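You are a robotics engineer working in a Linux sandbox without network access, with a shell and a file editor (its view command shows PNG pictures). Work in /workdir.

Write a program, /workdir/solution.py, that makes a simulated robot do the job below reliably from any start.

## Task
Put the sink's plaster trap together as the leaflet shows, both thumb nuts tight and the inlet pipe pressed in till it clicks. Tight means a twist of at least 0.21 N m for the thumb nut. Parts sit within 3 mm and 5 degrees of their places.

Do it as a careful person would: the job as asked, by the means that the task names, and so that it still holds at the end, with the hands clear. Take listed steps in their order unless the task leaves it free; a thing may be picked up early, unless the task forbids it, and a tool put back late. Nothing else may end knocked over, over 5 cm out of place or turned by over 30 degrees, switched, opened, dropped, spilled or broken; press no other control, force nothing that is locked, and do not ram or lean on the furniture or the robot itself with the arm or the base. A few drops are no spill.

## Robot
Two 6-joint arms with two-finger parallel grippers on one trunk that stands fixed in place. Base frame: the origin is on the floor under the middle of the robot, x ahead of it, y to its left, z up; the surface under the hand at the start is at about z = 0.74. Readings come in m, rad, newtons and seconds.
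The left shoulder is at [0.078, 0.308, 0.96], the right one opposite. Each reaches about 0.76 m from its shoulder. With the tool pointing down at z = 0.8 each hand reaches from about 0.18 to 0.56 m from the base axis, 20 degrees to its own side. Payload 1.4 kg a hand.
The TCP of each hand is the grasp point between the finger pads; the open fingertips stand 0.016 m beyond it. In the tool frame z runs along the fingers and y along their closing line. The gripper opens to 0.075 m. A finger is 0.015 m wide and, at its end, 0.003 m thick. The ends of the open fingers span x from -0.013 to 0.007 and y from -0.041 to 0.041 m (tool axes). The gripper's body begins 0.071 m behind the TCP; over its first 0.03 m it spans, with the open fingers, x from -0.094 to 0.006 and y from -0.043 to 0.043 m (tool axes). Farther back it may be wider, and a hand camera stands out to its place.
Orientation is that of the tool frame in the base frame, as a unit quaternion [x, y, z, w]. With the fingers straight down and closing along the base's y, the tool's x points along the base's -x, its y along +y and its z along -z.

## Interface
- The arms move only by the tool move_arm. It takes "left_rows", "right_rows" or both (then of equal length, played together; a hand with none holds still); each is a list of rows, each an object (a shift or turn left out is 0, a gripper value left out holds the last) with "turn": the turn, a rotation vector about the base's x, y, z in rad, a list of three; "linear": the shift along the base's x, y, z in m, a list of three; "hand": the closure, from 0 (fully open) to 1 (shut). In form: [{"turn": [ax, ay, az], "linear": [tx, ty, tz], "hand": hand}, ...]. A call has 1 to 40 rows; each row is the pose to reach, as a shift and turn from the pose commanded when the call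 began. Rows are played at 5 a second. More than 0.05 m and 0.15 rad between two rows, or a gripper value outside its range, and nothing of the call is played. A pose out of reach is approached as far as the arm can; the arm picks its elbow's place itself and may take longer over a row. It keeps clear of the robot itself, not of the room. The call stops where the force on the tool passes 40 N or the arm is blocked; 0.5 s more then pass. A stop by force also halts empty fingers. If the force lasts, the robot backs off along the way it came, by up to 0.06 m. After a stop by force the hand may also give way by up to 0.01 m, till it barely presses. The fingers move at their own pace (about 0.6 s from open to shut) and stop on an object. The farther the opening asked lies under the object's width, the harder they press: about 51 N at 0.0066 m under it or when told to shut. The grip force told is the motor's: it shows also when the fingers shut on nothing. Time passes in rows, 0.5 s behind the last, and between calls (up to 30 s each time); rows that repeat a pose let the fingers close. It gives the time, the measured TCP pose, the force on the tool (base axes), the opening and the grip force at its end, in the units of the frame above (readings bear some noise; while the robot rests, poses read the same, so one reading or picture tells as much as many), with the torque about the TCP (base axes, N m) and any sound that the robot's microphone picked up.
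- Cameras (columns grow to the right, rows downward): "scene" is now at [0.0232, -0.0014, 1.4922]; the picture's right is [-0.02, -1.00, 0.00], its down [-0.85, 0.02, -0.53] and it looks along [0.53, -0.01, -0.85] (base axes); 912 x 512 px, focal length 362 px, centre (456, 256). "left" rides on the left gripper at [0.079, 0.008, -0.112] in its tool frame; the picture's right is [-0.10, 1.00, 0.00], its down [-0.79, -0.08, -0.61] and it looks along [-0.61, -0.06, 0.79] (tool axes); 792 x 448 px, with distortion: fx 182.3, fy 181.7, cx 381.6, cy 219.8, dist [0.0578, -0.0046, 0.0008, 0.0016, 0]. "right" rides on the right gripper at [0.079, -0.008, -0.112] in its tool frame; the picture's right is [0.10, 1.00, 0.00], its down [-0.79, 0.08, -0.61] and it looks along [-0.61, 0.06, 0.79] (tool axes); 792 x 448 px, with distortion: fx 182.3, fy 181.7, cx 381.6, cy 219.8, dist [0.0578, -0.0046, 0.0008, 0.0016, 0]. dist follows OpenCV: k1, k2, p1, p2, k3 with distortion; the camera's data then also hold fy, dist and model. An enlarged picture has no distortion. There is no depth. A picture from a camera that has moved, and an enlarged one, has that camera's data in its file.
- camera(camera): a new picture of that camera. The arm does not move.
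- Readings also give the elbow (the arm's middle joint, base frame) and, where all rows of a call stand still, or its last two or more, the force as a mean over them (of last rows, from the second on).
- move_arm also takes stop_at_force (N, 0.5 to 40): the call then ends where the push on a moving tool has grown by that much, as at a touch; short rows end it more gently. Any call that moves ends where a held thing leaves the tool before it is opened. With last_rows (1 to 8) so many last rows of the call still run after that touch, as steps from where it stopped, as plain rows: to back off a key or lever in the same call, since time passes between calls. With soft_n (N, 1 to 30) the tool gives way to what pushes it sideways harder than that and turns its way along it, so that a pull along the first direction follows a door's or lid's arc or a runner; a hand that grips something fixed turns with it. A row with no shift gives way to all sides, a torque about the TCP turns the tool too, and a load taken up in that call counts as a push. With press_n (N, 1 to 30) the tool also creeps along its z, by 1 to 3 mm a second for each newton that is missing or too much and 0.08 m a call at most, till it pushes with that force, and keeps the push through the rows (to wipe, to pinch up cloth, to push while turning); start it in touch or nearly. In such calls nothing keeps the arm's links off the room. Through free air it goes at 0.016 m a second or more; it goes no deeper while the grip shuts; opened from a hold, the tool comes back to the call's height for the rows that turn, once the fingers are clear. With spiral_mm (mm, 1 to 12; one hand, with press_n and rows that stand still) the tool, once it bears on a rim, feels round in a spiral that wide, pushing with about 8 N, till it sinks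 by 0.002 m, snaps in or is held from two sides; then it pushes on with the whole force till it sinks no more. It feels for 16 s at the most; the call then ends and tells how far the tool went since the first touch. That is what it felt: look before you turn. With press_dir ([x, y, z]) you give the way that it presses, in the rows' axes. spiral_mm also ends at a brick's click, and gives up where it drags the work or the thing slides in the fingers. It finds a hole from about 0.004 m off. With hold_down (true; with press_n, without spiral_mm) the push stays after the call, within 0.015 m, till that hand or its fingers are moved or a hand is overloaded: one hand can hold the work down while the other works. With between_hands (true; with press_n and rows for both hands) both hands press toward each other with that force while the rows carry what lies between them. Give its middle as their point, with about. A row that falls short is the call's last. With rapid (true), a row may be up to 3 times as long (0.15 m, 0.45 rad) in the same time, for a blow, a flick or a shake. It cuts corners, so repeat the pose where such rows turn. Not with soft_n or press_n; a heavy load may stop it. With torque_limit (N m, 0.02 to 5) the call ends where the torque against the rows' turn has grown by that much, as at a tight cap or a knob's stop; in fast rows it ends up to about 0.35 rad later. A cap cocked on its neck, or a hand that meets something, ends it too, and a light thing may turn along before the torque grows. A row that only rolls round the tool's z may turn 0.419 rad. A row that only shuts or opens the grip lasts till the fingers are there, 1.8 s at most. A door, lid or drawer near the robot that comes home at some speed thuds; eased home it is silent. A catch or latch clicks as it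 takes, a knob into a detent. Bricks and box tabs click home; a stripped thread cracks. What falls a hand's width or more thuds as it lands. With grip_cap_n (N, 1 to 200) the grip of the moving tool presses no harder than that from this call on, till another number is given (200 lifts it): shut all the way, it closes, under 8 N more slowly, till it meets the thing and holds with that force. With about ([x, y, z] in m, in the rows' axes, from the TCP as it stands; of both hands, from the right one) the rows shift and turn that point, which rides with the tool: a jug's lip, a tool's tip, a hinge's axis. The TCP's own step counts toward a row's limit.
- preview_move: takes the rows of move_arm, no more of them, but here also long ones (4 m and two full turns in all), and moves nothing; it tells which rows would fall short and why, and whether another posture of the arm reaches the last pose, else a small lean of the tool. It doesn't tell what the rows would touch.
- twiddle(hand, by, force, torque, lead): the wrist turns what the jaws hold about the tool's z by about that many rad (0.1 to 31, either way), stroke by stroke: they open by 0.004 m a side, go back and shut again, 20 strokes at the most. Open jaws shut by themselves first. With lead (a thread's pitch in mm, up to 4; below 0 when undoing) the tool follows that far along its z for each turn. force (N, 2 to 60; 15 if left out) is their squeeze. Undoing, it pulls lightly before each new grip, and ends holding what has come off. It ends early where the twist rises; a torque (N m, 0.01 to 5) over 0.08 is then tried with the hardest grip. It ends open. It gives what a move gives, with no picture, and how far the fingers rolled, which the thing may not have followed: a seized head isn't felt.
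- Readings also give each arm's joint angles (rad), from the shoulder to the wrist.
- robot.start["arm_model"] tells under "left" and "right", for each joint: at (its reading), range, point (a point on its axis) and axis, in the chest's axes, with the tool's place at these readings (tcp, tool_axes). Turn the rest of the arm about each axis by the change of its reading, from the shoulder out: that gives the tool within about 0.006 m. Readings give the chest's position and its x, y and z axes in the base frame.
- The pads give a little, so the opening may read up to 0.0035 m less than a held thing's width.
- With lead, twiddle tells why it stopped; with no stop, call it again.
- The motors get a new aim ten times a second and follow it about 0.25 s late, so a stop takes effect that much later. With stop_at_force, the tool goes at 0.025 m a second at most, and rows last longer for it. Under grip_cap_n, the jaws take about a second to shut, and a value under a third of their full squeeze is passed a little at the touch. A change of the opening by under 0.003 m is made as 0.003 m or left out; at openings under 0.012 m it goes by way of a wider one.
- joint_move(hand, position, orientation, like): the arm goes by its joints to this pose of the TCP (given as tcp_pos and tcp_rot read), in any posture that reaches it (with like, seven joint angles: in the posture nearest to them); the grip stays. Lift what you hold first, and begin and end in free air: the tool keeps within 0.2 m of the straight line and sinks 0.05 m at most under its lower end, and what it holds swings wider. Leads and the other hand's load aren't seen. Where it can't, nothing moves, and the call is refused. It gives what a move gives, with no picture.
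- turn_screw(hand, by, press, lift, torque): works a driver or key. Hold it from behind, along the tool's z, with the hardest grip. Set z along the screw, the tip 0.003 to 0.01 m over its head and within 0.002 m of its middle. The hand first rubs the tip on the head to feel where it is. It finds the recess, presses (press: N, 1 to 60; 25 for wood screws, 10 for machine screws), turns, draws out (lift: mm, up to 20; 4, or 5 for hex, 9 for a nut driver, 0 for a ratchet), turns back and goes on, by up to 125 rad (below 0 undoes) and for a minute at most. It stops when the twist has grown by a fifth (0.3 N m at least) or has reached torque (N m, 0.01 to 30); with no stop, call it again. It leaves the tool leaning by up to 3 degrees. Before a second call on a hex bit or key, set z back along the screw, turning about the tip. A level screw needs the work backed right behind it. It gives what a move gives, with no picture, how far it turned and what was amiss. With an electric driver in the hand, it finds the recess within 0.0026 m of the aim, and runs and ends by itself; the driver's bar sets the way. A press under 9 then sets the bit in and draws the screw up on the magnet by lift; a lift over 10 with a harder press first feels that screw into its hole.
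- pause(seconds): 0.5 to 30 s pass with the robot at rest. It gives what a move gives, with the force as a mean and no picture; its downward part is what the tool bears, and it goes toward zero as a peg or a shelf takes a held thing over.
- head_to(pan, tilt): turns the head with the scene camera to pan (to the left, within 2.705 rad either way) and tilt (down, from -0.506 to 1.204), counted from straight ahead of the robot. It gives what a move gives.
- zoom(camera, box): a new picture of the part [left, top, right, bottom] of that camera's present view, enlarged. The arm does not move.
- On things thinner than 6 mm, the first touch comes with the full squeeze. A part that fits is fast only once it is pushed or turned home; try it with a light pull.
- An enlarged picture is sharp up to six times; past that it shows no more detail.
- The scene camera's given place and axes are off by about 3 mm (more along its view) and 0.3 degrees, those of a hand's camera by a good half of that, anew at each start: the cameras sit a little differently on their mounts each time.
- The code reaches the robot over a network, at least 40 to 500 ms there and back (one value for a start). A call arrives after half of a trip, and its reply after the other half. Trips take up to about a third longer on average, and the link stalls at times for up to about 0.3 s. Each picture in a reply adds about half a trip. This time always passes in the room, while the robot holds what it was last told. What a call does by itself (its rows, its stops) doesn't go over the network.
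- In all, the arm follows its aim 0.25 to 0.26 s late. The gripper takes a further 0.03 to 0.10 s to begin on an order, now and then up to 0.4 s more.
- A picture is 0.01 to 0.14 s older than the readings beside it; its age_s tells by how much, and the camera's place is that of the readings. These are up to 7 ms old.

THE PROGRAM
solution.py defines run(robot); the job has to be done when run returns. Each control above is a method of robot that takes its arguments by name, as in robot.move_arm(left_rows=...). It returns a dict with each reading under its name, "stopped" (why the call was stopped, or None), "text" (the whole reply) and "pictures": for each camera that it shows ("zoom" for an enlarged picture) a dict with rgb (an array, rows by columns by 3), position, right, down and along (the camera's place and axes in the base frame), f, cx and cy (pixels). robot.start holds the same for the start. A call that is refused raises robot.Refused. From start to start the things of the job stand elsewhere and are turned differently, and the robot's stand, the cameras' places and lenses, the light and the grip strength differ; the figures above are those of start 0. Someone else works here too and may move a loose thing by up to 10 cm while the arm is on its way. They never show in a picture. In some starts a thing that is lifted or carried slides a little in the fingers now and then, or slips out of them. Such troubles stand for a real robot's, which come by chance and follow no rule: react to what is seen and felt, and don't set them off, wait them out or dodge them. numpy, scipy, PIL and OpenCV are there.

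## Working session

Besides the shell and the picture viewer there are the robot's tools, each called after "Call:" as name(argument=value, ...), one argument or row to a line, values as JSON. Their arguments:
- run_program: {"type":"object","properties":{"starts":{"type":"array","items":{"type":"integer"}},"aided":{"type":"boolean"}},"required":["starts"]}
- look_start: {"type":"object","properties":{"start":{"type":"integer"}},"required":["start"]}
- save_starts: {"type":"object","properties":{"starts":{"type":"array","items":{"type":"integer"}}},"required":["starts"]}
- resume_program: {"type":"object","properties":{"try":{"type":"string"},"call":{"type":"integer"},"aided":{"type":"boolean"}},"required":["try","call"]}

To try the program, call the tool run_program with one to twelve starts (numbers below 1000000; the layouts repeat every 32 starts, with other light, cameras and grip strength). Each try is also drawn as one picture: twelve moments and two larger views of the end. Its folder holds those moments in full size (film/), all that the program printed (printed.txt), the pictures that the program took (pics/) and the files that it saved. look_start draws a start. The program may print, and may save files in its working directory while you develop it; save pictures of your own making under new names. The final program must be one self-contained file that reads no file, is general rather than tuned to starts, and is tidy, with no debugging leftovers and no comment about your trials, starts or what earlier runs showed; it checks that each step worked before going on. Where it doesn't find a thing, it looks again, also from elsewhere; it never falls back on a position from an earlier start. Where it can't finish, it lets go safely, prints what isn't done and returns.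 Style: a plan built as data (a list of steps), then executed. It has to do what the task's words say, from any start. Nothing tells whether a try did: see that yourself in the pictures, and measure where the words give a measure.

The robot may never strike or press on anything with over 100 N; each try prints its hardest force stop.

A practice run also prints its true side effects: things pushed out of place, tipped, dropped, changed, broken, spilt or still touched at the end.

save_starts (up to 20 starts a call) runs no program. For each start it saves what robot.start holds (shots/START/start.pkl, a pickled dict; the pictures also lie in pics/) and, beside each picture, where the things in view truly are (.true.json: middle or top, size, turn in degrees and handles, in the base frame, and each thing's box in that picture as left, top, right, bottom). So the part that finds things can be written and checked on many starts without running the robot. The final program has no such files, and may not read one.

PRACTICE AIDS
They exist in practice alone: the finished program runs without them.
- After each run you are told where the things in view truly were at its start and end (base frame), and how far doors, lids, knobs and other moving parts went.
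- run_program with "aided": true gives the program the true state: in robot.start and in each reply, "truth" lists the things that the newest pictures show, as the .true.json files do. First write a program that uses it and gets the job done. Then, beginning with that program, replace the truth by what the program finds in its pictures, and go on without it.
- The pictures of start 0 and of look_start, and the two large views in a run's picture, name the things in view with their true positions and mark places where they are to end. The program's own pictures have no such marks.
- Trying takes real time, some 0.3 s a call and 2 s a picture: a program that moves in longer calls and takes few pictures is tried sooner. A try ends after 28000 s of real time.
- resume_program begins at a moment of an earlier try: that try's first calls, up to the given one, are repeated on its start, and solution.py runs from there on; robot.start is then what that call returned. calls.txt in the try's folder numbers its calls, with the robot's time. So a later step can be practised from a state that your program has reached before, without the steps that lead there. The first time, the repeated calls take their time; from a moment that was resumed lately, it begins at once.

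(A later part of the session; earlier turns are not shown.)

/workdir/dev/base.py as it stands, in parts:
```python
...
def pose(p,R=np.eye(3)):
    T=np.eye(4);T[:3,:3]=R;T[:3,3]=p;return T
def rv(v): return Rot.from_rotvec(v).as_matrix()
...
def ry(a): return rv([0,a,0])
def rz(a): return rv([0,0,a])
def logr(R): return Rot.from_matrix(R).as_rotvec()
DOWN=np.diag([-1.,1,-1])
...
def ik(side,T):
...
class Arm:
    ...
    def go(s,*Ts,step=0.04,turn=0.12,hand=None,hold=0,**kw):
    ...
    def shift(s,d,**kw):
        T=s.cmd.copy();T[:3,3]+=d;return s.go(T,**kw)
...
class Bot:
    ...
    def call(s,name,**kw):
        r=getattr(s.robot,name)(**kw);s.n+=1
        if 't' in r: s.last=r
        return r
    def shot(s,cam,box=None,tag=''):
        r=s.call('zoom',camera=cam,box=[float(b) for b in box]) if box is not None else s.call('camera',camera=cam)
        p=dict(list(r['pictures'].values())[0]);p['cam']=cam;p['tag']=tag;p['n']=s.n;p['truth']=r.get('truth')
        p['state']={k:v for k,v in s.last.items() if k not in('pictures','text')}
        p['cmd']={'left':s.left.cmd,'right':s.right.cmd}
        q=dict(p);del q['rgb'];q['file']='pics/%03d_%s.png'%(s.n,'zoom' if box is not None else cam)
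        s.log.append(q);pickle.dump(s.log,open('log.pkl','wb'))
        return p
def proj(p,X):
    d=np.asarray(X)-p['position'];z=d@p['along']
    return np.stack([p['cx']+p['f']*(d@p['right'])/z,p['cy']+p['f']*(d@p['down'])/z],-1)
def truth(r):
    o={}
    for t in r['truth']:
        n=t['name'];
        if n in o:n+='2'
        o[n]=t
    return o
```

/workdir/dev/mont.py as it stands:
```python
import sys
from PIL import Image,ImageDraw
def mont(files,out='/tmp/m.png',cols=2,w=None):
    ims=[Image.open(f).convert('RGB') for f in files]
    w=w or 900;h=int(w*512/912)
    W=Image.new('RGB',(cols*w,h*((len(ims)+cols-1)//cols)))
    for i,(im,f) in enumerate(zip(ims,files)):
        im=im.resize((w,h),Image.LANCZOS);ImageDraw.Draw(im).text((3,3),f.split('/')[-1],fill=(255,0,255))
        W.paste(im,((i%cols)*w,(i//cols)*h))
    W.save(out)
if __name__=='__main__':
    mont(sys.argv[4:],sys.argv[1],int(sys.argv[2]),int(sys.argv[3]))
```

```bash
cd /workdir/runs/004_start0; cat calls.txt | tr '\n' ';'; cd pics; python3 /workdir/dev/mont.py /tmp/m1.png 2 800 005_scene.png 010_zoom.png 014_zoom.png 018_zoom.png 021_zoom.png 024_zoom.png; python3 /workdir/dev/mont.py /tmp/m2.png 2 800 030_zoom.png 033_zoom.png 035_zoom.png 038_zoom.png 040_zoom.png 042_zoom.png
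```

```text
1 2.4 s move_arm;2 4.8 s move_arm;3 5.9 s head_to;4 6.0 s camera;5 6.1 s zoom;6 6.3 s zoom;7 6.4 s zoom;8 6.6 s zoom;9 6.8 s zoom;10 6.9 s zoom;11 10.6 s move_arm;12 10.7 s camera;13 10.8 s zoom;14 12.9 s move_arm;15 13.0 s camera;16 13.1 s zoom;17 15.0 s move_arm;18 15.1 s camera;19 15.2 s zoom;20 17.7 s move_arm;21 17.8 s camera;22 17.9 s zoom;23 20.2 s move_arm;24 25.0 s move_arm;25 25.0 s camera;26 25.2 s zoom;27 27.2 s move_arm;28 27.3 s camera;29 27.5 s zoom;30 29.5 s move_arm;31 29.6 s zoom;32 33.5 s move_arm;33 33.6 s zoom;34 37.0 s move_arm;35 37.1 s zoom;36 38.4 s move_arm;37 38.5 s zoom;38 39.8 s move_arm;39 39.9 s zoom;
```

View /tmp/m1.png

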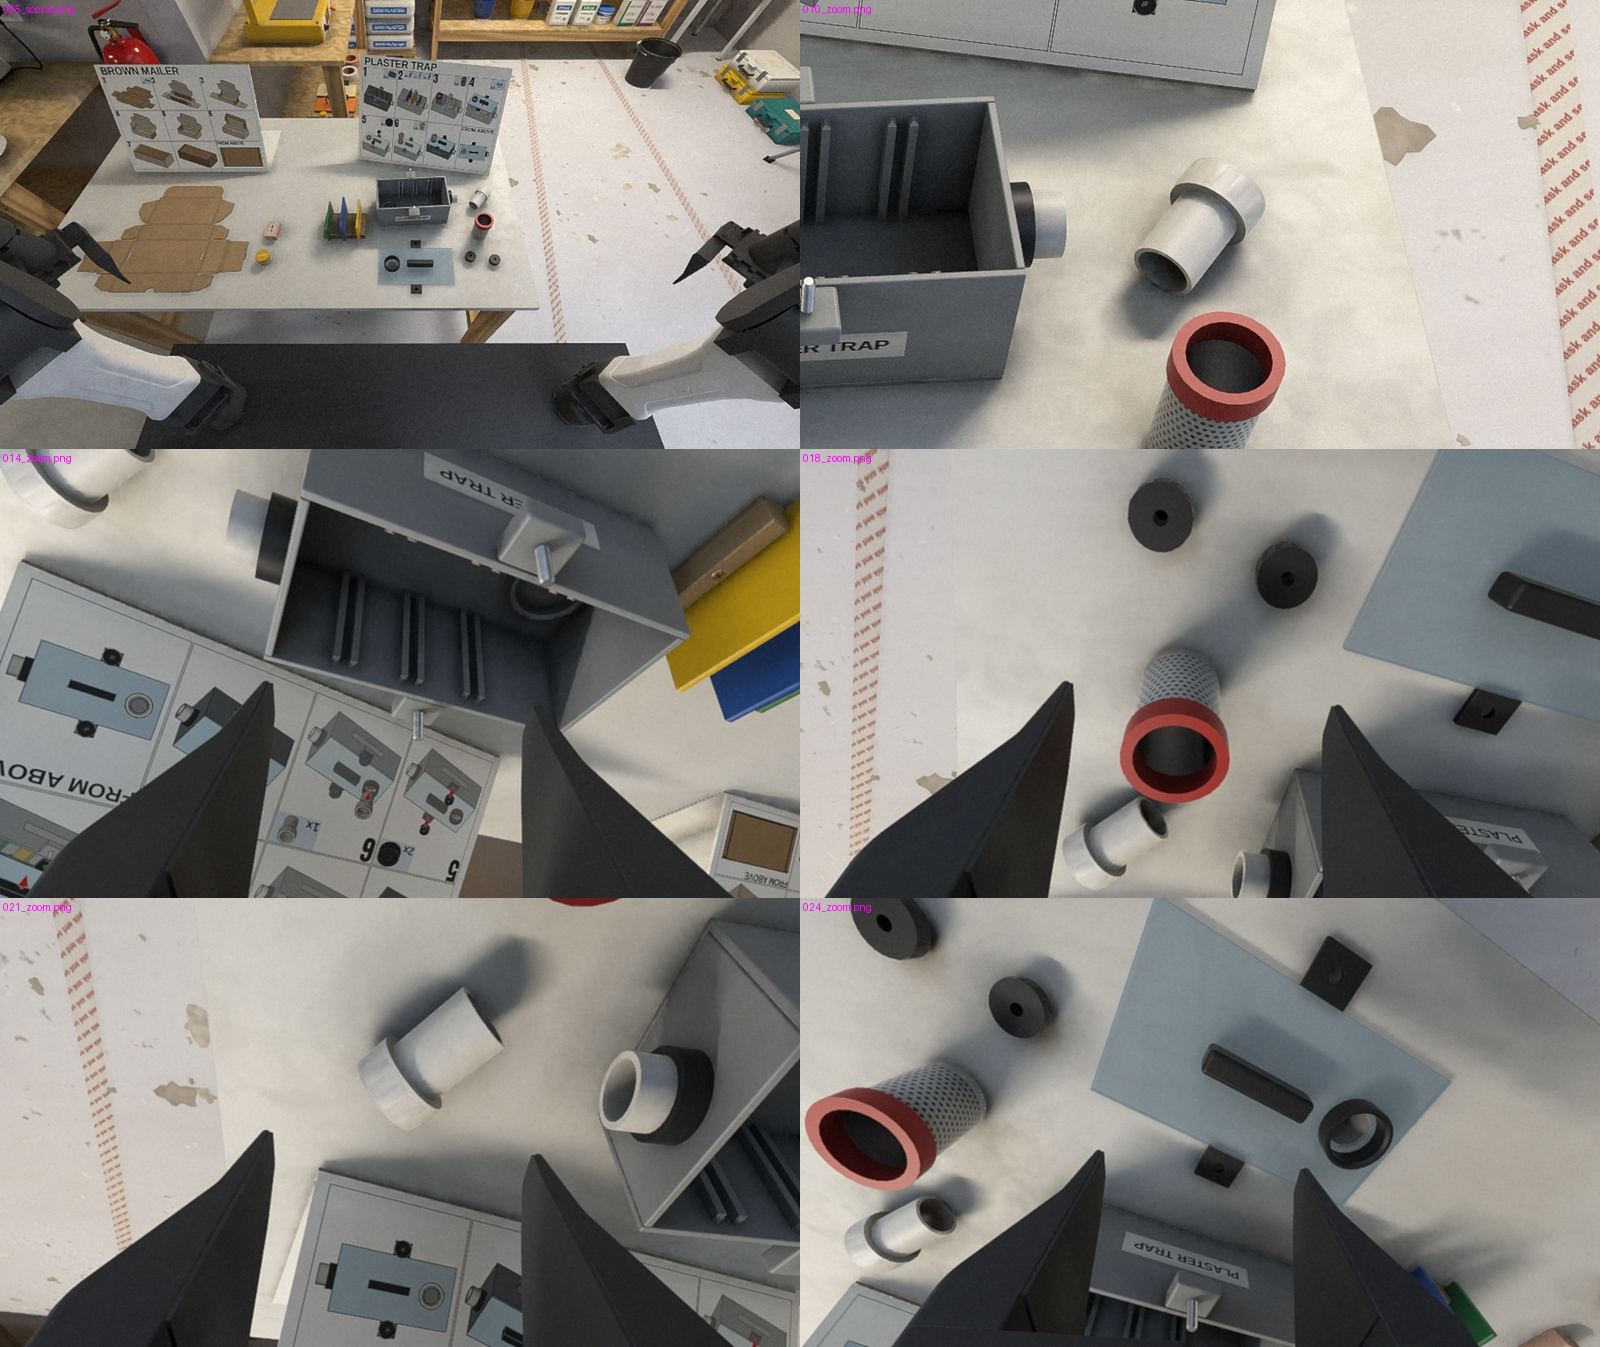

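View /tmp/m2.png

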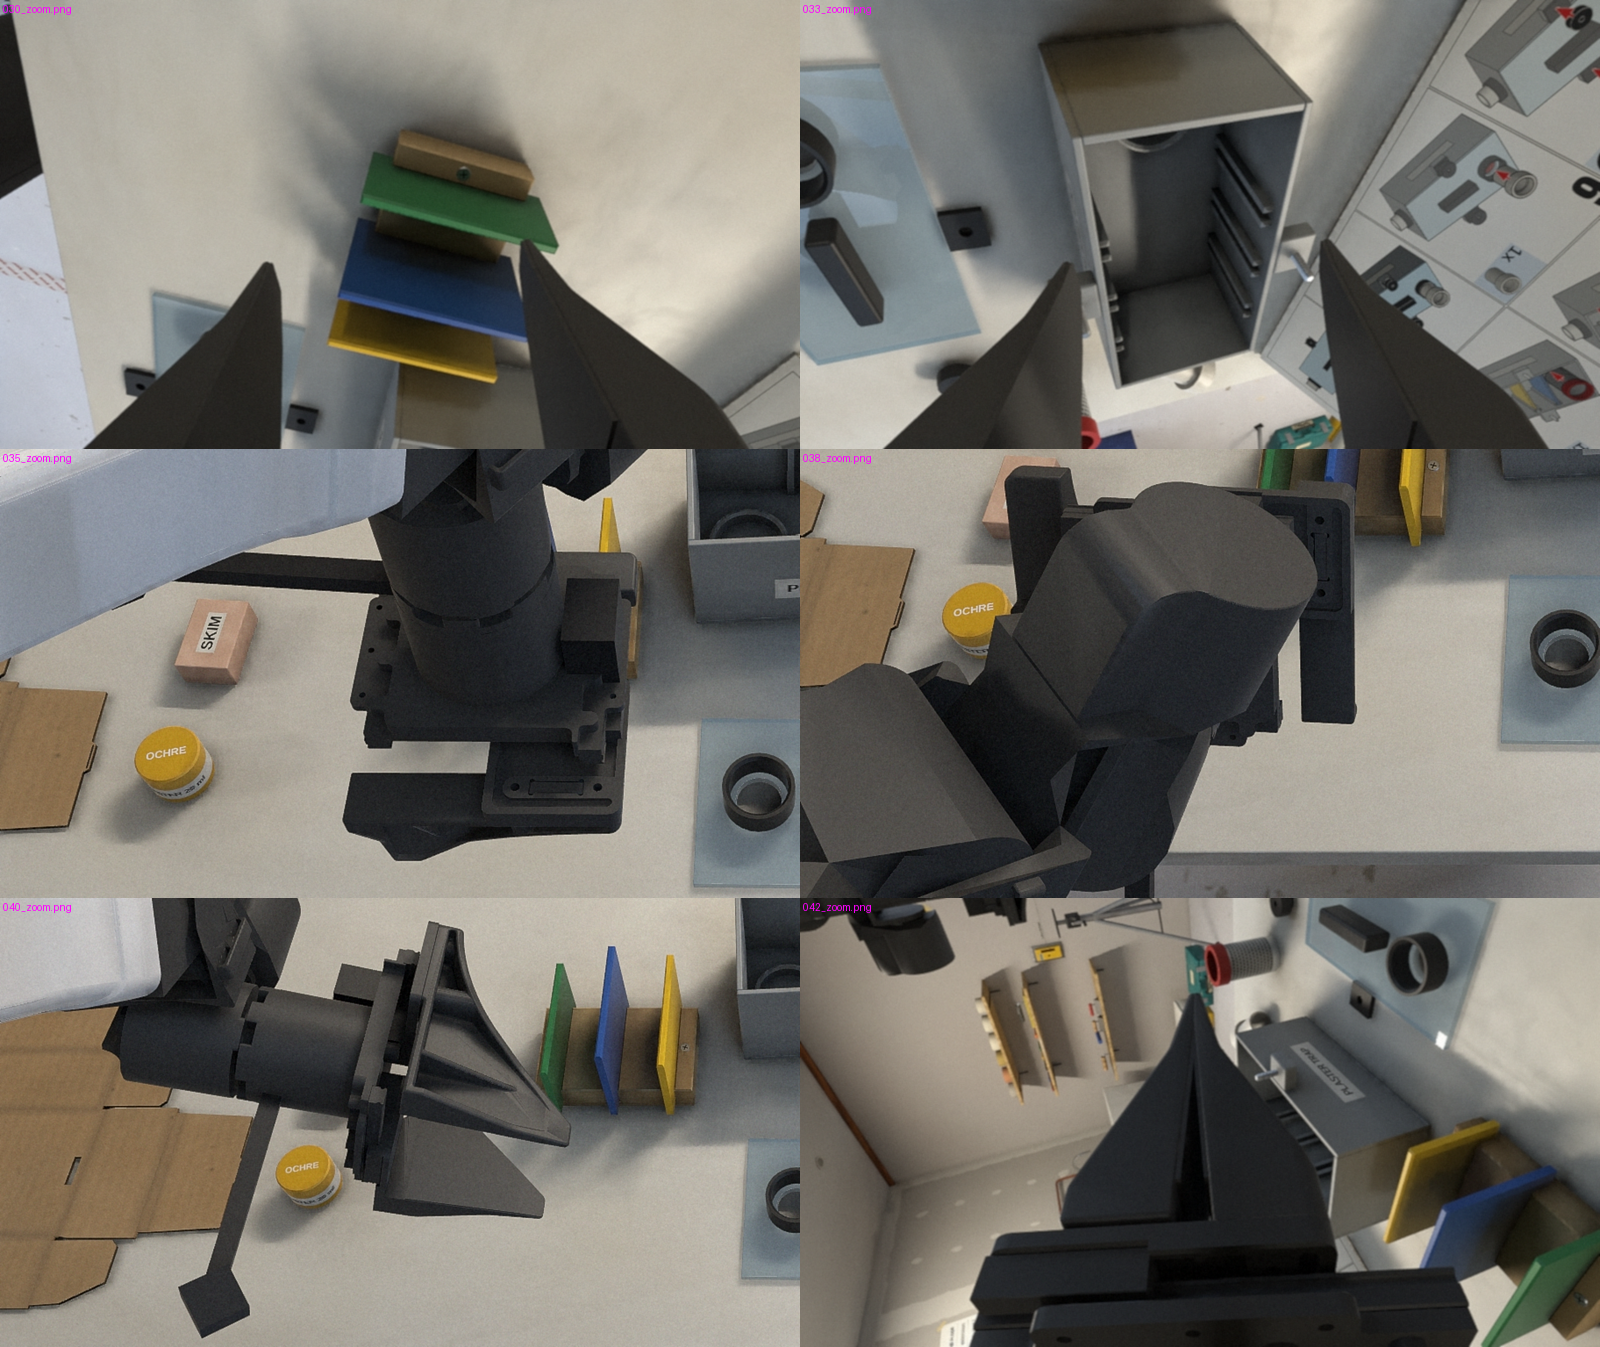

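```bash
cd /workdir/dev && cat > vis0.py <<'EOF'
from base import *
import cv2, glob, json
from PIL import Image
class Shape:
    def __init__(s):
        s.boxes=[];s.tubes=[];s.lines=[];s.circles=[];s.sides=[]
    def box(s,x,y,z,edges=True):
        lo,hi=np.sort([x,y,z],1).T;s.boxes.append((lo,hi))
        if edges:s.frame(x,y,z)
    def frame(s,x,y,z):
        for a in (0,1):
            for b in (0,1):
                s.lines+=[((x[0],y[a],z[b]),(x[1],y[a],z[b])),((x[a],y[0],z[b]),(x[a],y[1],z[b])),((x[a],y[b],z[0]),(x[a],y[b],z[1]))]
    def tube(s,c,axis,length,r,bore=0,ends=(0,1),bores=(0,1)):
        c=np.array(c,float);s.tubes.append((c,axis,length,r,bore));e=np.eye(3)[axis]*length
        s.circles+=[(c+e*k,axis,r) for k in ends]+[(c+e*k,axis,bore) for k in bores if bore]
        s.sides.append((c,axis,length,r))
    def points(s,eye,n=None,step=0.003):
        P=[];D=[];cnt=[]
        lines=list(s.lines)
        for c,axis,length,r in s.sides:
            a=np.eye(3)[axis];v=eye-c;v=v-a*(v@a);d=max(np.linalg.norm(v),r*1.001);v/=d;w=np.cross(a,v)
            for k in(-1,1):
                p=c+r*(v*r/d+k*w*np.sqrt(1-(r/d)**2));lines.append((p,p+a*length))
        for a,b in lines:
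            a=np.array(a);b=np.array(b);L=np.linalg.norm(b-a);m=n[len(cnt)] if n else max(1,int(L/step));cnt.append(m)
            P.append(a+np.outer((np.arange(m)+.5)/m,b-a));D.append(np.tile((b-a)/max(L,1e-9),(m,1)))
        for c,axis,r in s.circles:
            m=n[len(cnt)] if n else max(12,int(2*np.pi*r/step));cnt.append(m);t=np.arange(m)*2*np.pi/m
            u,v=np.eye(3)[(axis+1)%3],np.eye(3)[(axis+2)%3]
            P.append(c+r*(np.outer(np.cos(t),u)+np.outer(np.sin(t),v)));D.append(np.outer(-np.sin(t),u)+np.outer(np.cos(t),v))
        return np.vstack(P),np.vstack(D),cnt
    def hides(s,P,eye,eps=0.0003):
        d=eye-P;L=np.linalg.norm(d,axis=1);d=d/L[:,None];d[np.abs(d)<1e-9]=1e-9
        hid=np.zeros(len(P),bool)
        for lo,hi in s.boxes:
            a=(lo-P)/d;b=(hi-P)/d
            hid|=np.minimum(np.maximum(a,b).min(1),L)-np.maximum(np.minimum(a,b).max(1),0)>eps
        for c,axis,length,r,bore in s.tubes:
            q=P-c;o=[(axis+1)%3,(axis+2)%3]
            a=-q[:,axis]/d[:,axis];b=(length-q[:,axis])/d[:,axis]
            A=(d[:,o]**2).sum(1);B=(d[:,o]*q[:,o]).sum(1);C=(q[:,o]**2).sum(1)
            root=np.sqrt(np.maximum(B*B-A*(C-(r-1e-4)**2),0))
            t0=np.maximum(np.maximum(np.minimum(a,b),(-B-root)/A),0);t1=np.minimum(np.minimum(np.maximum(a,b),(-B+root)/A),L)
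            rad=lambda t:A*t*t+2*B*t+C
            hid|=(t1-t0>eps)&(np.maximum(rad(t0),rad(t1))>(bore+1e-4)**2)
        return hid
def camT(p): return pose(p['position'],np.stack([p['right'],p['down'],p['along']],1))
def ortho(T):
    T=T.copy();u,_,v=np.linalg.svd(T[:3,:3]);T[:3,:3]=u@v;return T
def load(run):
    log=pickle.load(open(run+'/log.pkl','rb'))
    files=[f for f in sorted(glob.glob(run+'/pics/*.png')) if '/000_' not in f]
    for p,f in zip(log,files):
        p['rgb']=np.array(Image.open(f).convert('RGB'));p['file']=f;p['T']=ortho(camT(p))
    return log
def pj(p,C,P):
    Q=P@C[:3,:3].T+C[:3,3]
    return Q[:,:2]/Q[:,2:]*p['f']+[p['cx']-.5,p['cy']-.5]
def draw(p,items,out=None,scale=1):
    im=cv2.resize(p['rgb'],None,fx=scale,fy=scale,interpolation=cv2.INTER_CUBIC)
    for sh,C in items:
        eye=np.linalg.inv(C)[:3,3];P,D,_=sh.points(eye,step=0.0015);P=P[~sh.hides(P,eye)]
        for u in (pj(p,C,P)+.5)*scale-.5:
            if abs(u).max()<5000: cv2.circle(im,(int(u[0]*16),int(u[1]*16)),8,(255,0,255),-1,cv2.LINE_AA,4)
    if out:Image.fromarray(im).save(out)
    return im
def peaks(p,u,n,R):
    if 'g' not in p: p['g']=cv2.GaussianBlur(p['rgb'].astype(np.float32),(0,0),0.7)
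    k=np.arange(-R-2,R+3);t=np.stack([-n[:,1],n[:,0]],1);prof=0
    for o in(-3,-1.5,0,1.5,3):
        m=(u[:,None]+n[:,None]*k[None,:,None]+t[:,None]*o).astype(np.float32)
        prof=prof+cv2.remap(p['g'],m[...,0],m[...,1],cv2.INTER_LINEAR,borderMode=cv2.BORDER_REPLICATE)/5
    g=np.sqrt(((prof[:,2:]-prof[:,:-2])**2).mean(2))/2
    a,b,c=g[:,:-2],g[:,1:-1],g[:,2:]
    ispk=(b>=a)&(b>c)
    pos=k[2:-2]+0.5*(a-c)/np.minimum(a-2*b+c,-1e-6)
    lum=prof[:,2:-2].mean(2)
    con=b/(0.012*lum+1.2)
    return np.where(ispk,pos,0),np.where(ispk,con**2/(con**2+2),0)*(con>0.7)
def twist(x): return pose(x[:3],rv(x[3:]))
def measure(p,sh,C,R,step=0.003):
    eye=np.linalg.inv(C)[:3,3];P,D,cnt=sh.points(eye,step=step)
    u=pj(p,C,P);H,W=p['rgb'].shape[:2]
    t=pj(p,C,P+D*1e-4)-u;n=np.stack([-t[:,1],t[:,0]],1)/np.linalg.norm(t,axis=1)[:,None]
    ok=~sh.hides(P,eye)&(u[:,0]>4)&(u[:,0]<W-5)&(u[:,1]>4)&(u[:,1]<H-5)&((P@C[2,:3]+C[2,3])>0.02)
    pos,st=peaks(p,u[ok],n[ok],R)
    J=np.stack([((pj(p,C@twist(np.eye(6)[i]*1e-5),P[ok])-u[ok])*n[ok]).sum(1)/1e-5 for i in range(6)],1)
    return ok,cnt,u[ok],n[ok],pos,st,J
def assoc(pos,st,d,sig):
    w=st*np.exp(-0.5*((pos-d[:,None])/sig)**2);j=w.argmax(1);i=np.arange(len(d))
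    return pos[i,j],w[i,j]
def fit(p,sh,C,sd,seed=0,rounds=3):
    rng=np.random.default_rng(seed);sd=np.array(sd,float)
    from scipy.ndimage import gaussian_filter1d,maximum_filter1d
    for it in range(rounds):
        ok,cnt,u,n,pos,st,J=measure(p,sh,C,3)
        spread=np.sqrt(((J*sd)**2).sum(1)).mean();R=int(min(150,3*spread+4))
        ok,cnt,u,n,pos,st,J=measure(p,sh,C,R)
        X=rng.normal(size=(3000,6))*sd;cur=sd.copy();sig=max(spread/4,1)
        while True:
            field=np.zeros_like(st)
            for o in range(-int(3*sig),int(3*sig)+1): field=np.maximum(field,np.roll(st,o,1)*np.exp(-.5*(o/sig)**2))
            idx=np.clip(np.rint(X@J.T).astype(int)+R,0,2*R);sc=field[np.arange(len(J)),idx].sum(1)-0.5*((X/sd)**2).sum(1)
            best=X[np.argsort(-sc)[:60]]
            if sig<=1:break
            sig=max(sig/1.5,1);cov=np.linalg.inv(J.T@J/len(J)/sig**2+np.diag(1/sd**2))
            X=np.vstack([best,np.repeat(best,50,0)+rng.multivariate_normal(np.zeros(6),cov,3000)*0.7])
        x=best[0]
        for sig in(2,1.5,1,1,1,.8,.8):
            m,w=assoc(pos,st,J@x,sig);x=np.linalg.solve((J.T*w)@J+np.diag(1/sd**2),(J.T*w)@m)
        C=C@twist(x);sd=sd/3
    return C,w.mean()
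EOF
cat > mod0.py <<'EOF'
from vis0 import *
def tank(d):
    g={k:v/1000 for k,v in d.items()};s=Shape();L,W,H,t=g['L'],g['W'],g['H'],g['t']
    s.frame((-L,L),(-W,W),(0,H));s.frame((t-L,L-t),(t-W,W-t),(g['floor'],H))
    s.box((-L,L),(-W,W),(0,g['floor']),False)
    for k in(-1,1):
        s.box((k*L,k*(L-t)),(-W,W),(0,H),False);s.box((-L,L),(k*W,k*(W-t)),(0,H),False)
        s.box((-g['lugx'],g['lugx']),(k*W,k*g['lugy']),(g['lug0'],g['lug1']))
        s.tube((0,k*g['study'],g['lug1']),2,g['stud1']-g['lug1'],g['studr'],ends=(1,))
        for sl in('s0','s1','s2'):
            for j in(-1,1):
                s.box((g[sl]+j*g['gap'],g[sl]+j*g['rib']),(k*(W-t),k*g['riby']),(g['floor'],g['ribz']))
    s.tube((g['ringx'],0,g['floor']),2,g['ringh'],g['ringr'],g['ringb'],ends=(1,),bores=(1,))
    s.tube((L,0,g['outz']),0,g['o1'],g['or1'])
    s.tube((L+g['o1'],0,g['outz']),0,g['o2'],g['or2'],g['ob'],bores=(1,))
    a,b,c=g['labx'],g['lab0'],g['lab1']
    s.lines+=[((-a,-W,b),(a,-W,b)),((-a,-W,c),(a,-W,c)),((-a,-W,b),(-a,-W,c)),((a,-W,b),(a,-W,c))]
    return s
TANK=dict(L=97,W=52,H=88,t=3.5,floor=3,lugx=14,lugy=76,lug0=72,lug1=88,study=64,stud1=104,studr=2.5,s0=-28,s1=13,s2=54,gap=3.3,rib=7.3,riby=43,ribz=80,ringx=-63,ringh=8,ringr=26,ringb=23,outz=55,o1=12,or1=20,o2=15,or2=16,ob=13,labx=50,lab0=30,lab1=55)
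def lid(d):
    g={k:v/1000 for k,v in d.items()};s=Shape();L,W,t=g['L'],g['W'],g['t']
    s.box((-L,L),(-W,W),(0,t))
    for k in(-1,1):
        s.box((-g['ex'],g['ex']),(k*g['ey0'],k*g['ey1']),(0,g['et']));s.circles.append((np.array([0,k*g['hy'],g['et']]),2,g['hr']))
    s.box((g['h0'],g['h1']),(-g['hw'],g['hw']),(t,g['hz']))
    s.tube((g['cx'],0,t),2,g['cz']-t,g['cr'],g['cb'])
    return s
LID=dict(L=97,W=52,t=4,ex=14,ey0=52,ey1=76,et=4,hy=64,hr=4,h0=-23,h1=45,hw=6,hz=27,cx=-63,cz=22,cr=20,cb=16.5)
def basket(d):
    g={k:v/1000 for k,v in d.items()};s=Shape()
    s.tube((0,0,0),2,g['z0'],g['r0'],ends=(0,));s.tube((0,0,g['z0']),2,g['H']-g['z0'],g['r1'],g['b1'],bores=(1,))
    return s
BASKET=dict(z0=62,r0=21,H=76,r1=24,b1=18)
def nut(d):
    g={k:v/1000 for k,v in d.items()};s=Shape();s.tube((0,0,0),2,g['H'],g['r'],g['b'],bores=(1,));return s
NUT=dict(H=16,r=14,b=3)
def pipe(d):
    g={k:v/1000 for k,v in d.items()};s=Shape()
    s.tube((0,0,0),2,g['z0'],g['r0'],g['b0'],bores=(0,));s.tube((0,0,g['z0']),2,g['H']-g['z0'],g['r1'],g['b1'],bores=(1,));return s
PIPE=dict(z0=42,r0=16,b0=13.5,H=58,r1=21,b1=16)
def rack(d):
    g={k:v/1000 for k,v in d.items()};s=Shape()
    for x,h in((-.04,.056),(0,.076),(.04,.066)): s.box((x-g['t'],x+g['t']),(-g['w'],g['w']),(.006,.006+h))
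    for a,b in((-g['L'],-.04-g['gap']),(-.04+g['gap'],-g['gap']),(g['gap'],.04-g['gap']),(.04+g['gap'],g['L'])): s.box((a,b),(-g['W'],g['W']),(0,g['H']))
    return s
RACK=dict(t=2.5,w=47,L=56,gap=3,W=35,H=22)
def truepose(t):
    n=t['name'];c=np.array(t['centre']);R=rz(np.radians(t['yaw']))
    if n=='trap tank':return pose(c+R@[-.0135,0,-.052],R)
    if n=='tall blue weir':return pose([c[0],c[1],.74],R)
    return pose([c[0],c[1],.74],R)
EOF
cat > /tmp/f.py <<'EOF'
import sys;sys.path.insert(0,'/workdir/dev')
from mod0 import *
from mont import mont
log=load('/workdir/runs/004_start0');t=truth(log[0])
fs=[]
for i,(n,fn,d) in {1:('trap tank',tank,TANK),2:('trap lid',lid,LID),3:('tall blue weir',rack,RACK),4:('strainer basket',basket,BASKET),8:('trap tank',tank,TANK),18:('trap tank',tank,TANK)}.items():
    p=log[i];C=np.linalg.inv(p['T'])@truepose(t[n]);sh=fn(d)
    sd=[.004]*3+[.005,.005,.015] if p['cam']=='scene' else [.012]*3+[.06]*3
    C2,q=fit(p,sh,C,sd);E=np.linalg.inv(C)@C2
    print(n,p['tag'],q,E[:3,3]*1000,np.degrees(logr(E[:3,:3])))
    draw(p,[(sh,C2)],f'/tmp/o{i}.png');fs.append(f'/tmp/o{i}.png')
mont(fs,'/tmp/m.png',2,900)
EOF
python3 /tmp/f.py
```

```text
trap tank trap tank 0.5676648511940796 [-1.3883 -2.9631 -6.9802] [-0.6287  0.0159  0.42  ]
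trap lid trap lid 0.5370642851939929 [-0.5831 -2.1438 -3.3973] [0.2546 0.2605 0.4947]
tall blue weir tall blue weir 0.7040911724369417 [-1.8973 -3.0289 -2.6376] [0.2672 0.2311 0.0744]
strainer basket strainer basket 0.7137716878592871 [-0.5393 -0.1157 -4.6435] [ 0.4134  0.3091 -0.    ]
trap tank tank 0.5308400606214252 [-7.1941  4.6119  4.5714] [2.0058 0.9593 0.2506]
trap tank tank2 0.5314109510144026 [18.5885  8.4138  9.3352] [ 2.9973 -2.0526  0.8984]
```

View /tmp/m.png

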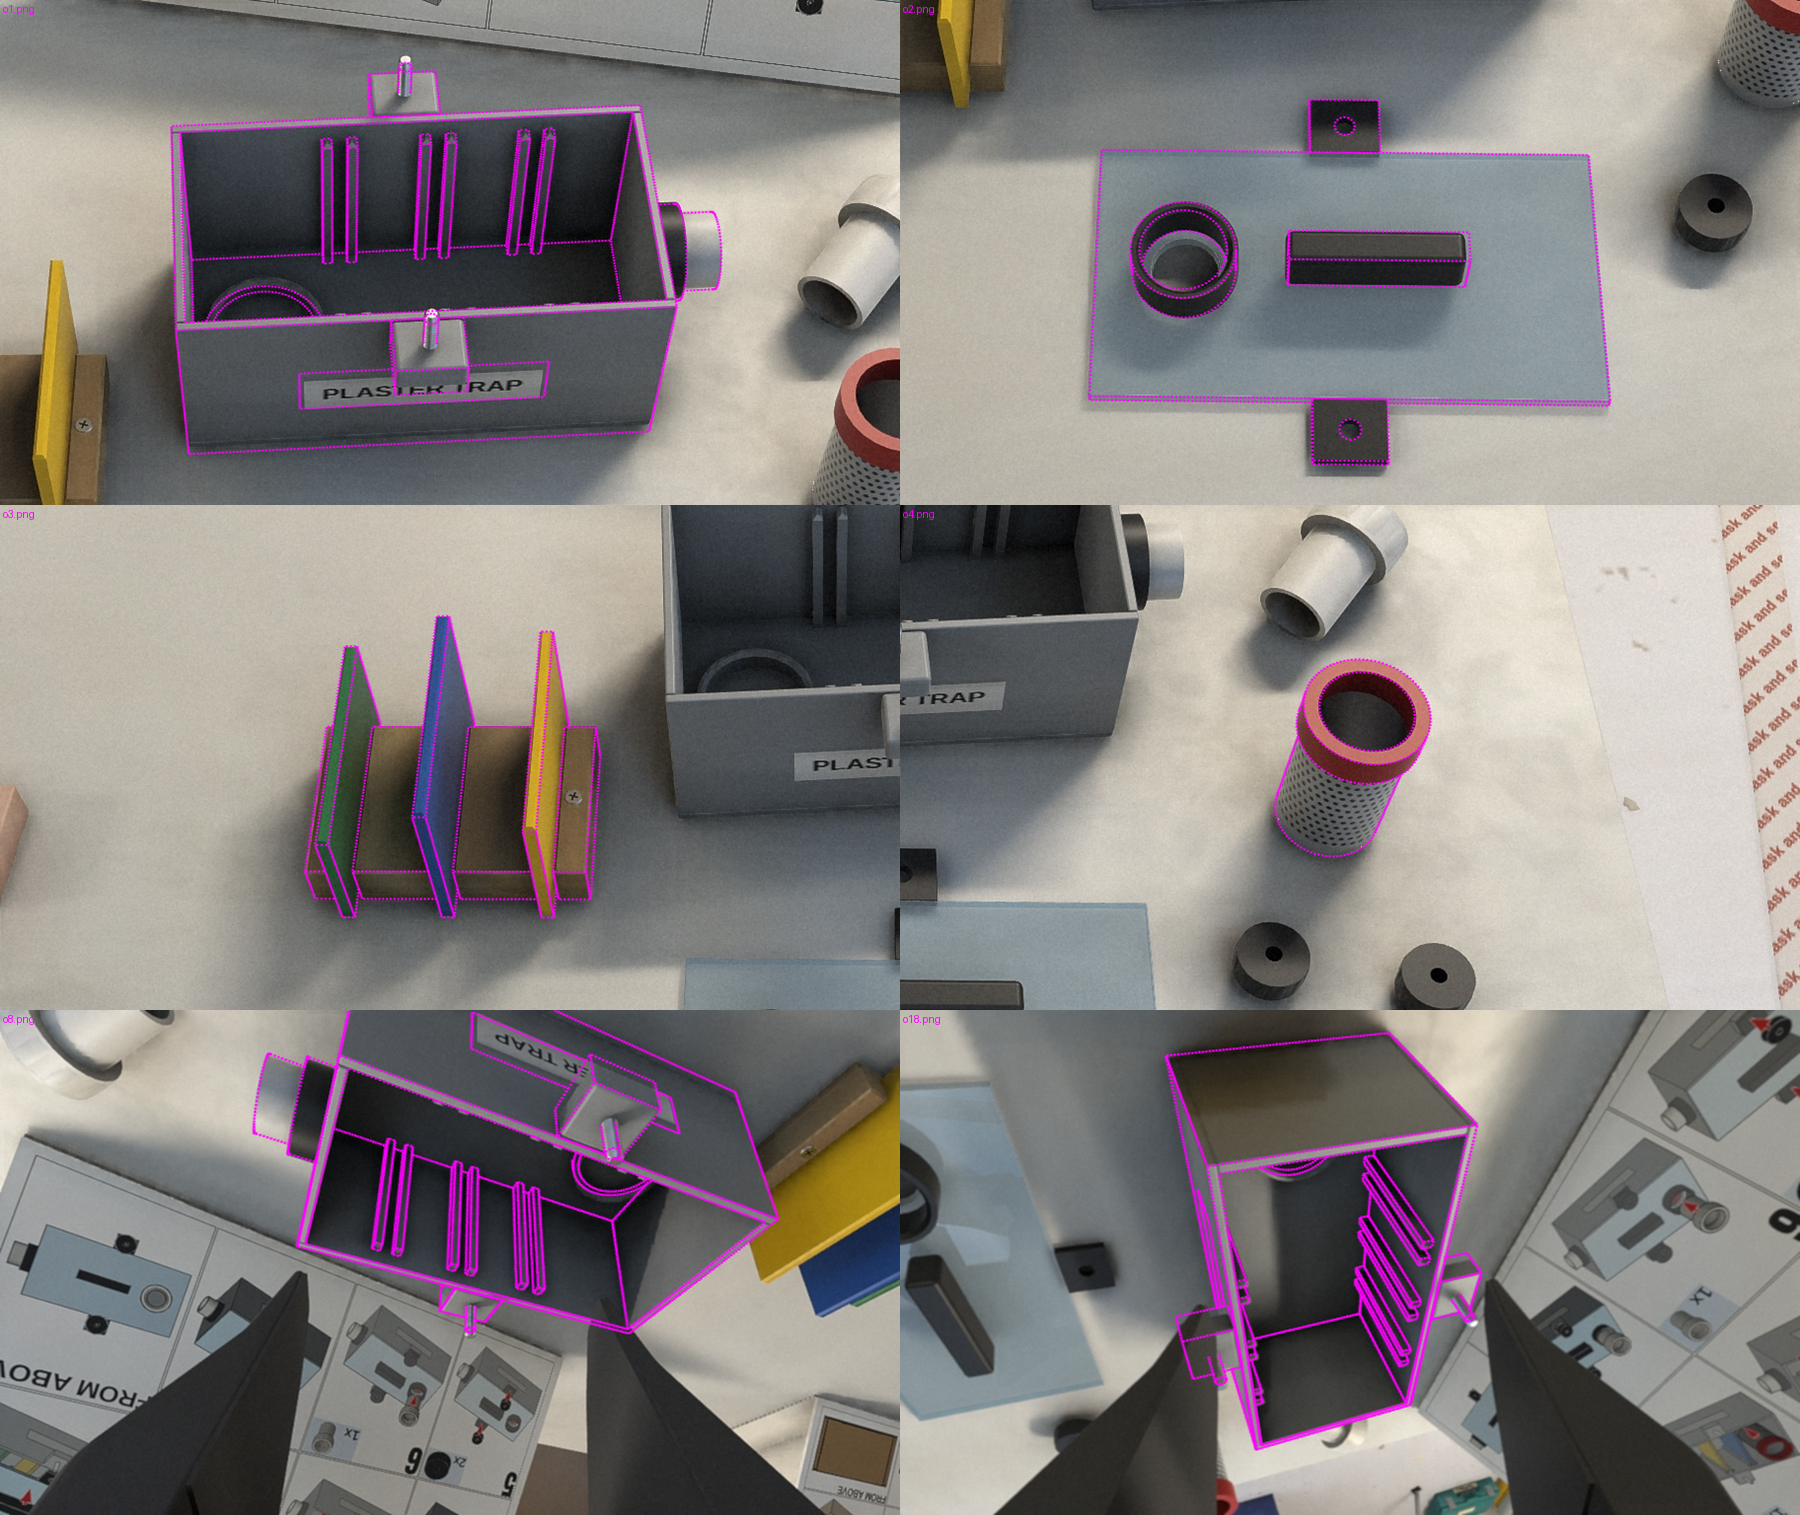

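```bash
cd /workdir; cat > solution.py <<'EOF'
import sys;sys.path.insert(0,'/workdir/dev')
from base import *
def tool(p,az=0,tilt=0,roll=0):
    return pose(p,rz(np.radians(az))@ry(-np.radians(tilt))@rz(np.radians(roll))@DOWN)
def run(robot):
    b=Bot(robot);L,R=b.left,b.right
    t0=truth(robot.start)
    fam2=abs(t0['trap tank']['yaw'])>150
    R.go(tool([0.2,-0.45,1.03],-55));L.go(tool([0.2,0.5,1.0],55))
    b.call('head_to',pan=0,tilt=1.0)
    s=b.shot('scene',tag='all')
    t=truth(s)
    def zs(c,w,tag):
        u,v=proj(s,c);h=w*512/912
        return b.shot('scene',[u-w/2,v-h/2,u+w/2,v+h/2],tag)
    for n in ['trap tank','trap lid','tall blue weir','strainer basket','inlet pipe','thumb nut']:
        zs(t[n]['centre'],170,n)
    c=np.array(t['trap tank']['centre'])
    rng=np.random.default_rng(1)
    for arm,sg in((R,-1),(L,1)):
        k=0
        while k<14:
            p=np.array([c[0]+rng.uniform(-.2,0),c[1]+sg*rng.uniform(-.06,.15)+(0.12 if fam2 and sg<0 else 0),rng.uniform(.89,.97)])
            az=np.degrees(np.arctan2(p[1]-sg*.3,p[0]-.06))
            T=tool(p,az+rng.uniform(-50,50),rng.uniform(0,35),rng.uniform(-80,80))
            q,m,sl=ik(arm.side,T)
            if m<.15 or sl<.015:continue
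            cam=p+T[:3,:3]@[.079,0,-.112];d=T[:3,:3].T@(c-cam);d/=np.linalg.norm(d)
            if d@[-.5,0,.86]<.8:continue
            if fam2 and min(cam[1],(p+T[:3,:3]@[-.1,0,-.1])[1])<-.15:continue
            k+=1
            if k==1: arm.go(tool([0.28,sg*0.1,1.0],-sg*30))
            arm.go(T,hold=2)
            b.shot(arm.side,[202,80,562,284],'tank')
        if sg<0:
            arm.go(tool([0.28,sg*0.1,1.0],-sg*30));R.go(tool([0.2,-0.45,1.03],-55))
    # small steps
    T=tool([c[0]-.12,c[1]+.1,.92],-25,20,20);L.go(T,hold=2);b.shot('left',[202,80,562,284],'step')
    for ax in range(3):
        for d in(1,1,2,-1,-1,-2,-2,2):
            L.shift(np.eye(3)[ax]*d/1000)
            b.shot('left',[202,80,562,284],'step')
EOF
```

```text
(no output)
```

Call:
run_program(
  starts=[9,6,12],
  aided=true,
)

```text
start 9: the program ran to its end; ended at 120 s after 120 calls; force stops 0; side effects: none; picture: runs/005_start9/film.png
truly, at the start (base frame, m): trap tank middle [0.53, -0.057, 0.792], turned -86.0 degrees; tall blue weir middle [0.45, 0.15, 0.784], turned -90.0 degrees; middle yellow weir middle [0.45, 0.11, 0.779], turned -90.0 degrees; low green weir middle [0.45, 0.19, 0.774], turned -90.0 degrees; strainer basket middle [0.482, -0.238, 0.778], turned -173.0 degrees; trap lid middle [0.329, -0.079, 0.753], turned -85.0 degrees; thumb nut middle [0.244, -0.243, 0.748], turned 122.0 degrees; thumb nut middle [0.619, -0.224, 0.748], turned 93.0 degrees; inlet pipe middle [0.343, -0.231, 0.759], turned -163.0 degrees; yellow pot middle [0.35, 0.352, 0.754], turned -78.0 degrees; brown mailer right inner wall middle [0.361, 0.434, 0.741], turned to 0.0 degrees (shut 90.0, open 0.0); brown mailer right wall top middle [0.361,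 0.462, 0.741], turned to 0.0 degrees (shut 90.0, open 0.0); brown mailer right front ear middle [0.288, 0.499, 0.741], turned to -0.0 degrees (shut 90.0, open 0.0); brown mailer right outer wall middle [0.361, 0.491, 0.741], turned to -0.0 degrees (shut 90.0, open 0.0); plaster tablet middle [0.435, 0.348, 0.75], turned -4.0 degrees; brown mailer right back ear middle [0.434, 0.499, 0.741], turned to 0.0 degrees (shut 90.0, open 0.0)
truly, at the end (base frame, m): trap tank middle [0.53, -0.057, 0.792], turned -86.0 degrees; tall blue weir middle [0.45, 0.15, 0.784], turned -90.0 degrees; middle yellow weir middle [0.45, 0.11, 0.779], turned -90.0 degrees; low green weir middle [0.45, 0.19, 0.774], turned -90.0 degrees; strainer basket middle [0.482, -0.238, 0.778], turned -173.0 degrees; trap lid middle [0.329, -0.079, 0.753], turned -85.0 degrees; thumb nut middle [0.244, -0.243, 0.748], turned 122.0 degrees; thumb nut middle [0.619, -0.224, 0.748], turned 93.0 degrees; inlet pipe middle [0.343, -0.231, 0.759], turned -163.0 degrees; plaster tablet middle [0.435, 0.348, 0.75], turned -4.0 degrees; yellow pot middle [0.35, 0.352, 0.754], turned -78.0 degrees; trap leaflet middle [0.774, -0.041, 0.873], turned -83.0 degrees; brown mailer right inner wall middle [0.361, 0.434, 0.741], turned to 0.0 degrees (shut 90.0, open 0.0)
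truly, parts that move: brown mailer right inner wall turns from 90 (shut) to 0 (open) degrees: 0 at the start, 0 to 0 on the way, 0 at the end; brown mailer right wall top turns from 90 (shut) to 0 (open) degrees: 0 at the start, 0 to 0 on the way, 0 at the end; brown mailer right front ear turns from 90 (shut) to 0 (open) degrees: -0 at the start, -0 to -0 on the way, -0 at the end; brown mailer right outer wall turns from 90 (shut) to 0 (open) degrees: -0 at the start, -0 to -0 on the way, -0 at the end; brown mailer right back ear turns from 90 (shut) to 0 (open) degrees: 0 at the start, 0 to 0 on the way, 0 at the end; brown mailer front wall turns from 90 (shut) to 0 (open) degrees: 0 at the start, 0 to 0 on the way, 0 at the end

start 6: the program ran to its end; ended at 139 s after 120 calls; force stops 0; side effects: none; picture: runs/005_start6/film.png
truly, at the start (base frame, m): trap tank middle [0.494, -0.082, 0.792], turned 180.0 degrees; tall blue weir middle [0.7, 0.0, 0.784], turned 180.0 degrees; middle yellow weir middle [0.66, 0.0, 0.779], turned 180.0 degrees; low green weir middle [0.74, 0.0, 0.774], turned 180.0 degrees; strainer basket middle [0.315, -0.09, 0.778], turned 122.0 degrees; trap lid middle [0.517, 0.121, 0.753], turned 173.0 degrees; thumb nut middle [0.371, 0.137, 0.748], turned 17.0 degrees; thumb nut middle [0.239, 0.135, 0.748], turned -99.0 degrees; inlet pipe middle [0.293, 0.078, 0.759], turned 94.0 degrees; trap leaflet middle [0.579, -0.307, 0.873], turned 179.0 degrees
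truly, at the end (base frame, m): trap tank middle [0.494, -0.082, 0.792], turned 180.0 degrees; tall blue weir middle [0.7, 0.0, 0.784], turned 180.0 degrees; middle yellow weir middle [0.66, 0.0, 0.779], turned 180.0 degrees; low green weir middle [0.74, 0.0, 0.774], turned 180.0 degrees; strainer basket middle [0.315, -0.09, 0.778], turned 122.0 degrees; trap lid middle [0.517, 0.121, 0.753], turned 173.0 degrees; thumb nut middle [0.371, 0.137, 0.748], turned 17.0 degrees; thumb nut middle [0.239, 0.135, 0.748], turned -99.0 degrees; inlet pipe middle [0.293, 0.078, 0.759], turned 94.0 degrees; yellow pot middle [0.902, 0.1, 0.754], turned -168.0 degrees; plaster tablet middle [0.898, 0.015, 0.75], turned -94.0 degrees; brown mailer right inner wall middle [0.984, 0.089, 0.741], turned to 0.0 degrees (shut 90.0, open 0.0); trap leaflet middle [0.579, -0.307, 0.873], turned 179.0 degrees; brown mailer right wall top middle [1.012, 0.089, 0.741], turned to 0.0 degrees (shut 90.0, open 0.0)
truly, parts that move: brown mailer right inner wall turns from 90 (shut) to 0 (open) degrees: 0 at the start, 0 to 0 on the way, 0 at the end; brown mailer right wall top turns from 90 (shut) to 0 (open) degrees: 0 at the start, 0 to 0 on the way, 0 at the end

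start 12: the program ran to its end; ended at 123 s after 120 calls; force stops 0; side effects: none; picture: runs/005_start12/film.png
truly, at the start (base frame, m): trap tank middle [0.523, -0.058, 0.792], turned -91.0 degrees; tall blue weir middle [0.45, 0.15, 0.784], turned -90.0 degrees; middle yellow weir middle [0.45, 0.11, 0.779], turned -90.0 degrees; low green weir middle [0.45, 0.19, 0.774], turned -90.0 degrees; strainer basket middle [0.57, -0.272, 0.778], turned -106.0 degrees; trap lid middle [0.338, -0.045, 0.753], turned -90.0 degrees; thumb nut middle [0.327, -0.205, 0.748], turned 15.0 degrees; thumb nut middle [0.366, -0.303, 0.748], turned -118.0 degrees; inlet pipe middle [0.444, -0.267, 0.759], turned 109.0 degrees; yellow pot middle [0.35, 0.352, 0.754], turned -78.0 degrees; plaster tablet middle [0.435, 0.348, 0.75], turned -4.0 degrees
truly, at the end (base frame, m): trap tank middle [0.523, -0.058, 0.792], turned -91.0 degrees; tall blue weir middle [0.45, 0.15, 0.784], turned -90.0 degrees; middle yellow weir middle [0.45, 0.11, 0.779], turned -90.0 degrees; low green weir middle [0.45, 0.19, 0.774], turned -90.0 degrees; strainer basket middle [0.57, -0.272, 0.778], turned -106.0 degrees; trap lid middle [0.338, -0.045, 0.753], turned -90.0 degrees; thumb nut middle [0.327, -0.205, 0.748], turned 15.0 degrees; thumb nut middle [0.366, -0.303, 0.748], turned -118.0 degrees; inlet pipe middle [0.444, -0.267, 0.759], turned 109.0 degrees; plaster tablet middle [0.435, 0.348, 0.75], turned -4.0 degrees; yellow pot middle [0.35, 0.352, 0.754], turned -78.0 degrees; trap leaflet middle [0.754, -0.041, 0.873], turned -96.0 degrees; brown mailer right inner wall middle [0.361, 0.434, 0.741], turned to 0.0 degrees (shut 90.0, open 0.0)
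truly, parts that move: brown mailer right front ear turns from 90 (shut) to 0 (open) degrees: -0 at the start, -0 to -0 on the way, -0 at the end; brown mailer front wall turns from 90 (shut) to 0 (open) degrees: 0 at the start, 0 to 0 on the way, 0 at the end; brown mailer right outer wall turns from 90 (shut) to 0 (open) degrees: -0 at the start, -0 to -0 on the way, -0 at the end; brown mailer right wall top turns from 90 (shut) to 0 (open) degrees: 0 at the start, 0 to 0 on the way, 0 at the end; brown mailer right inner wall turns from 90 (shut) to 0 (open) degrees: 0 at the start, 0 to 0 on the way, 0 at the end
```

```bash
ls /workdir/runs
```

```text
001_start0
003_start0
004_start0
005_start12
005_start6
005_start9
```

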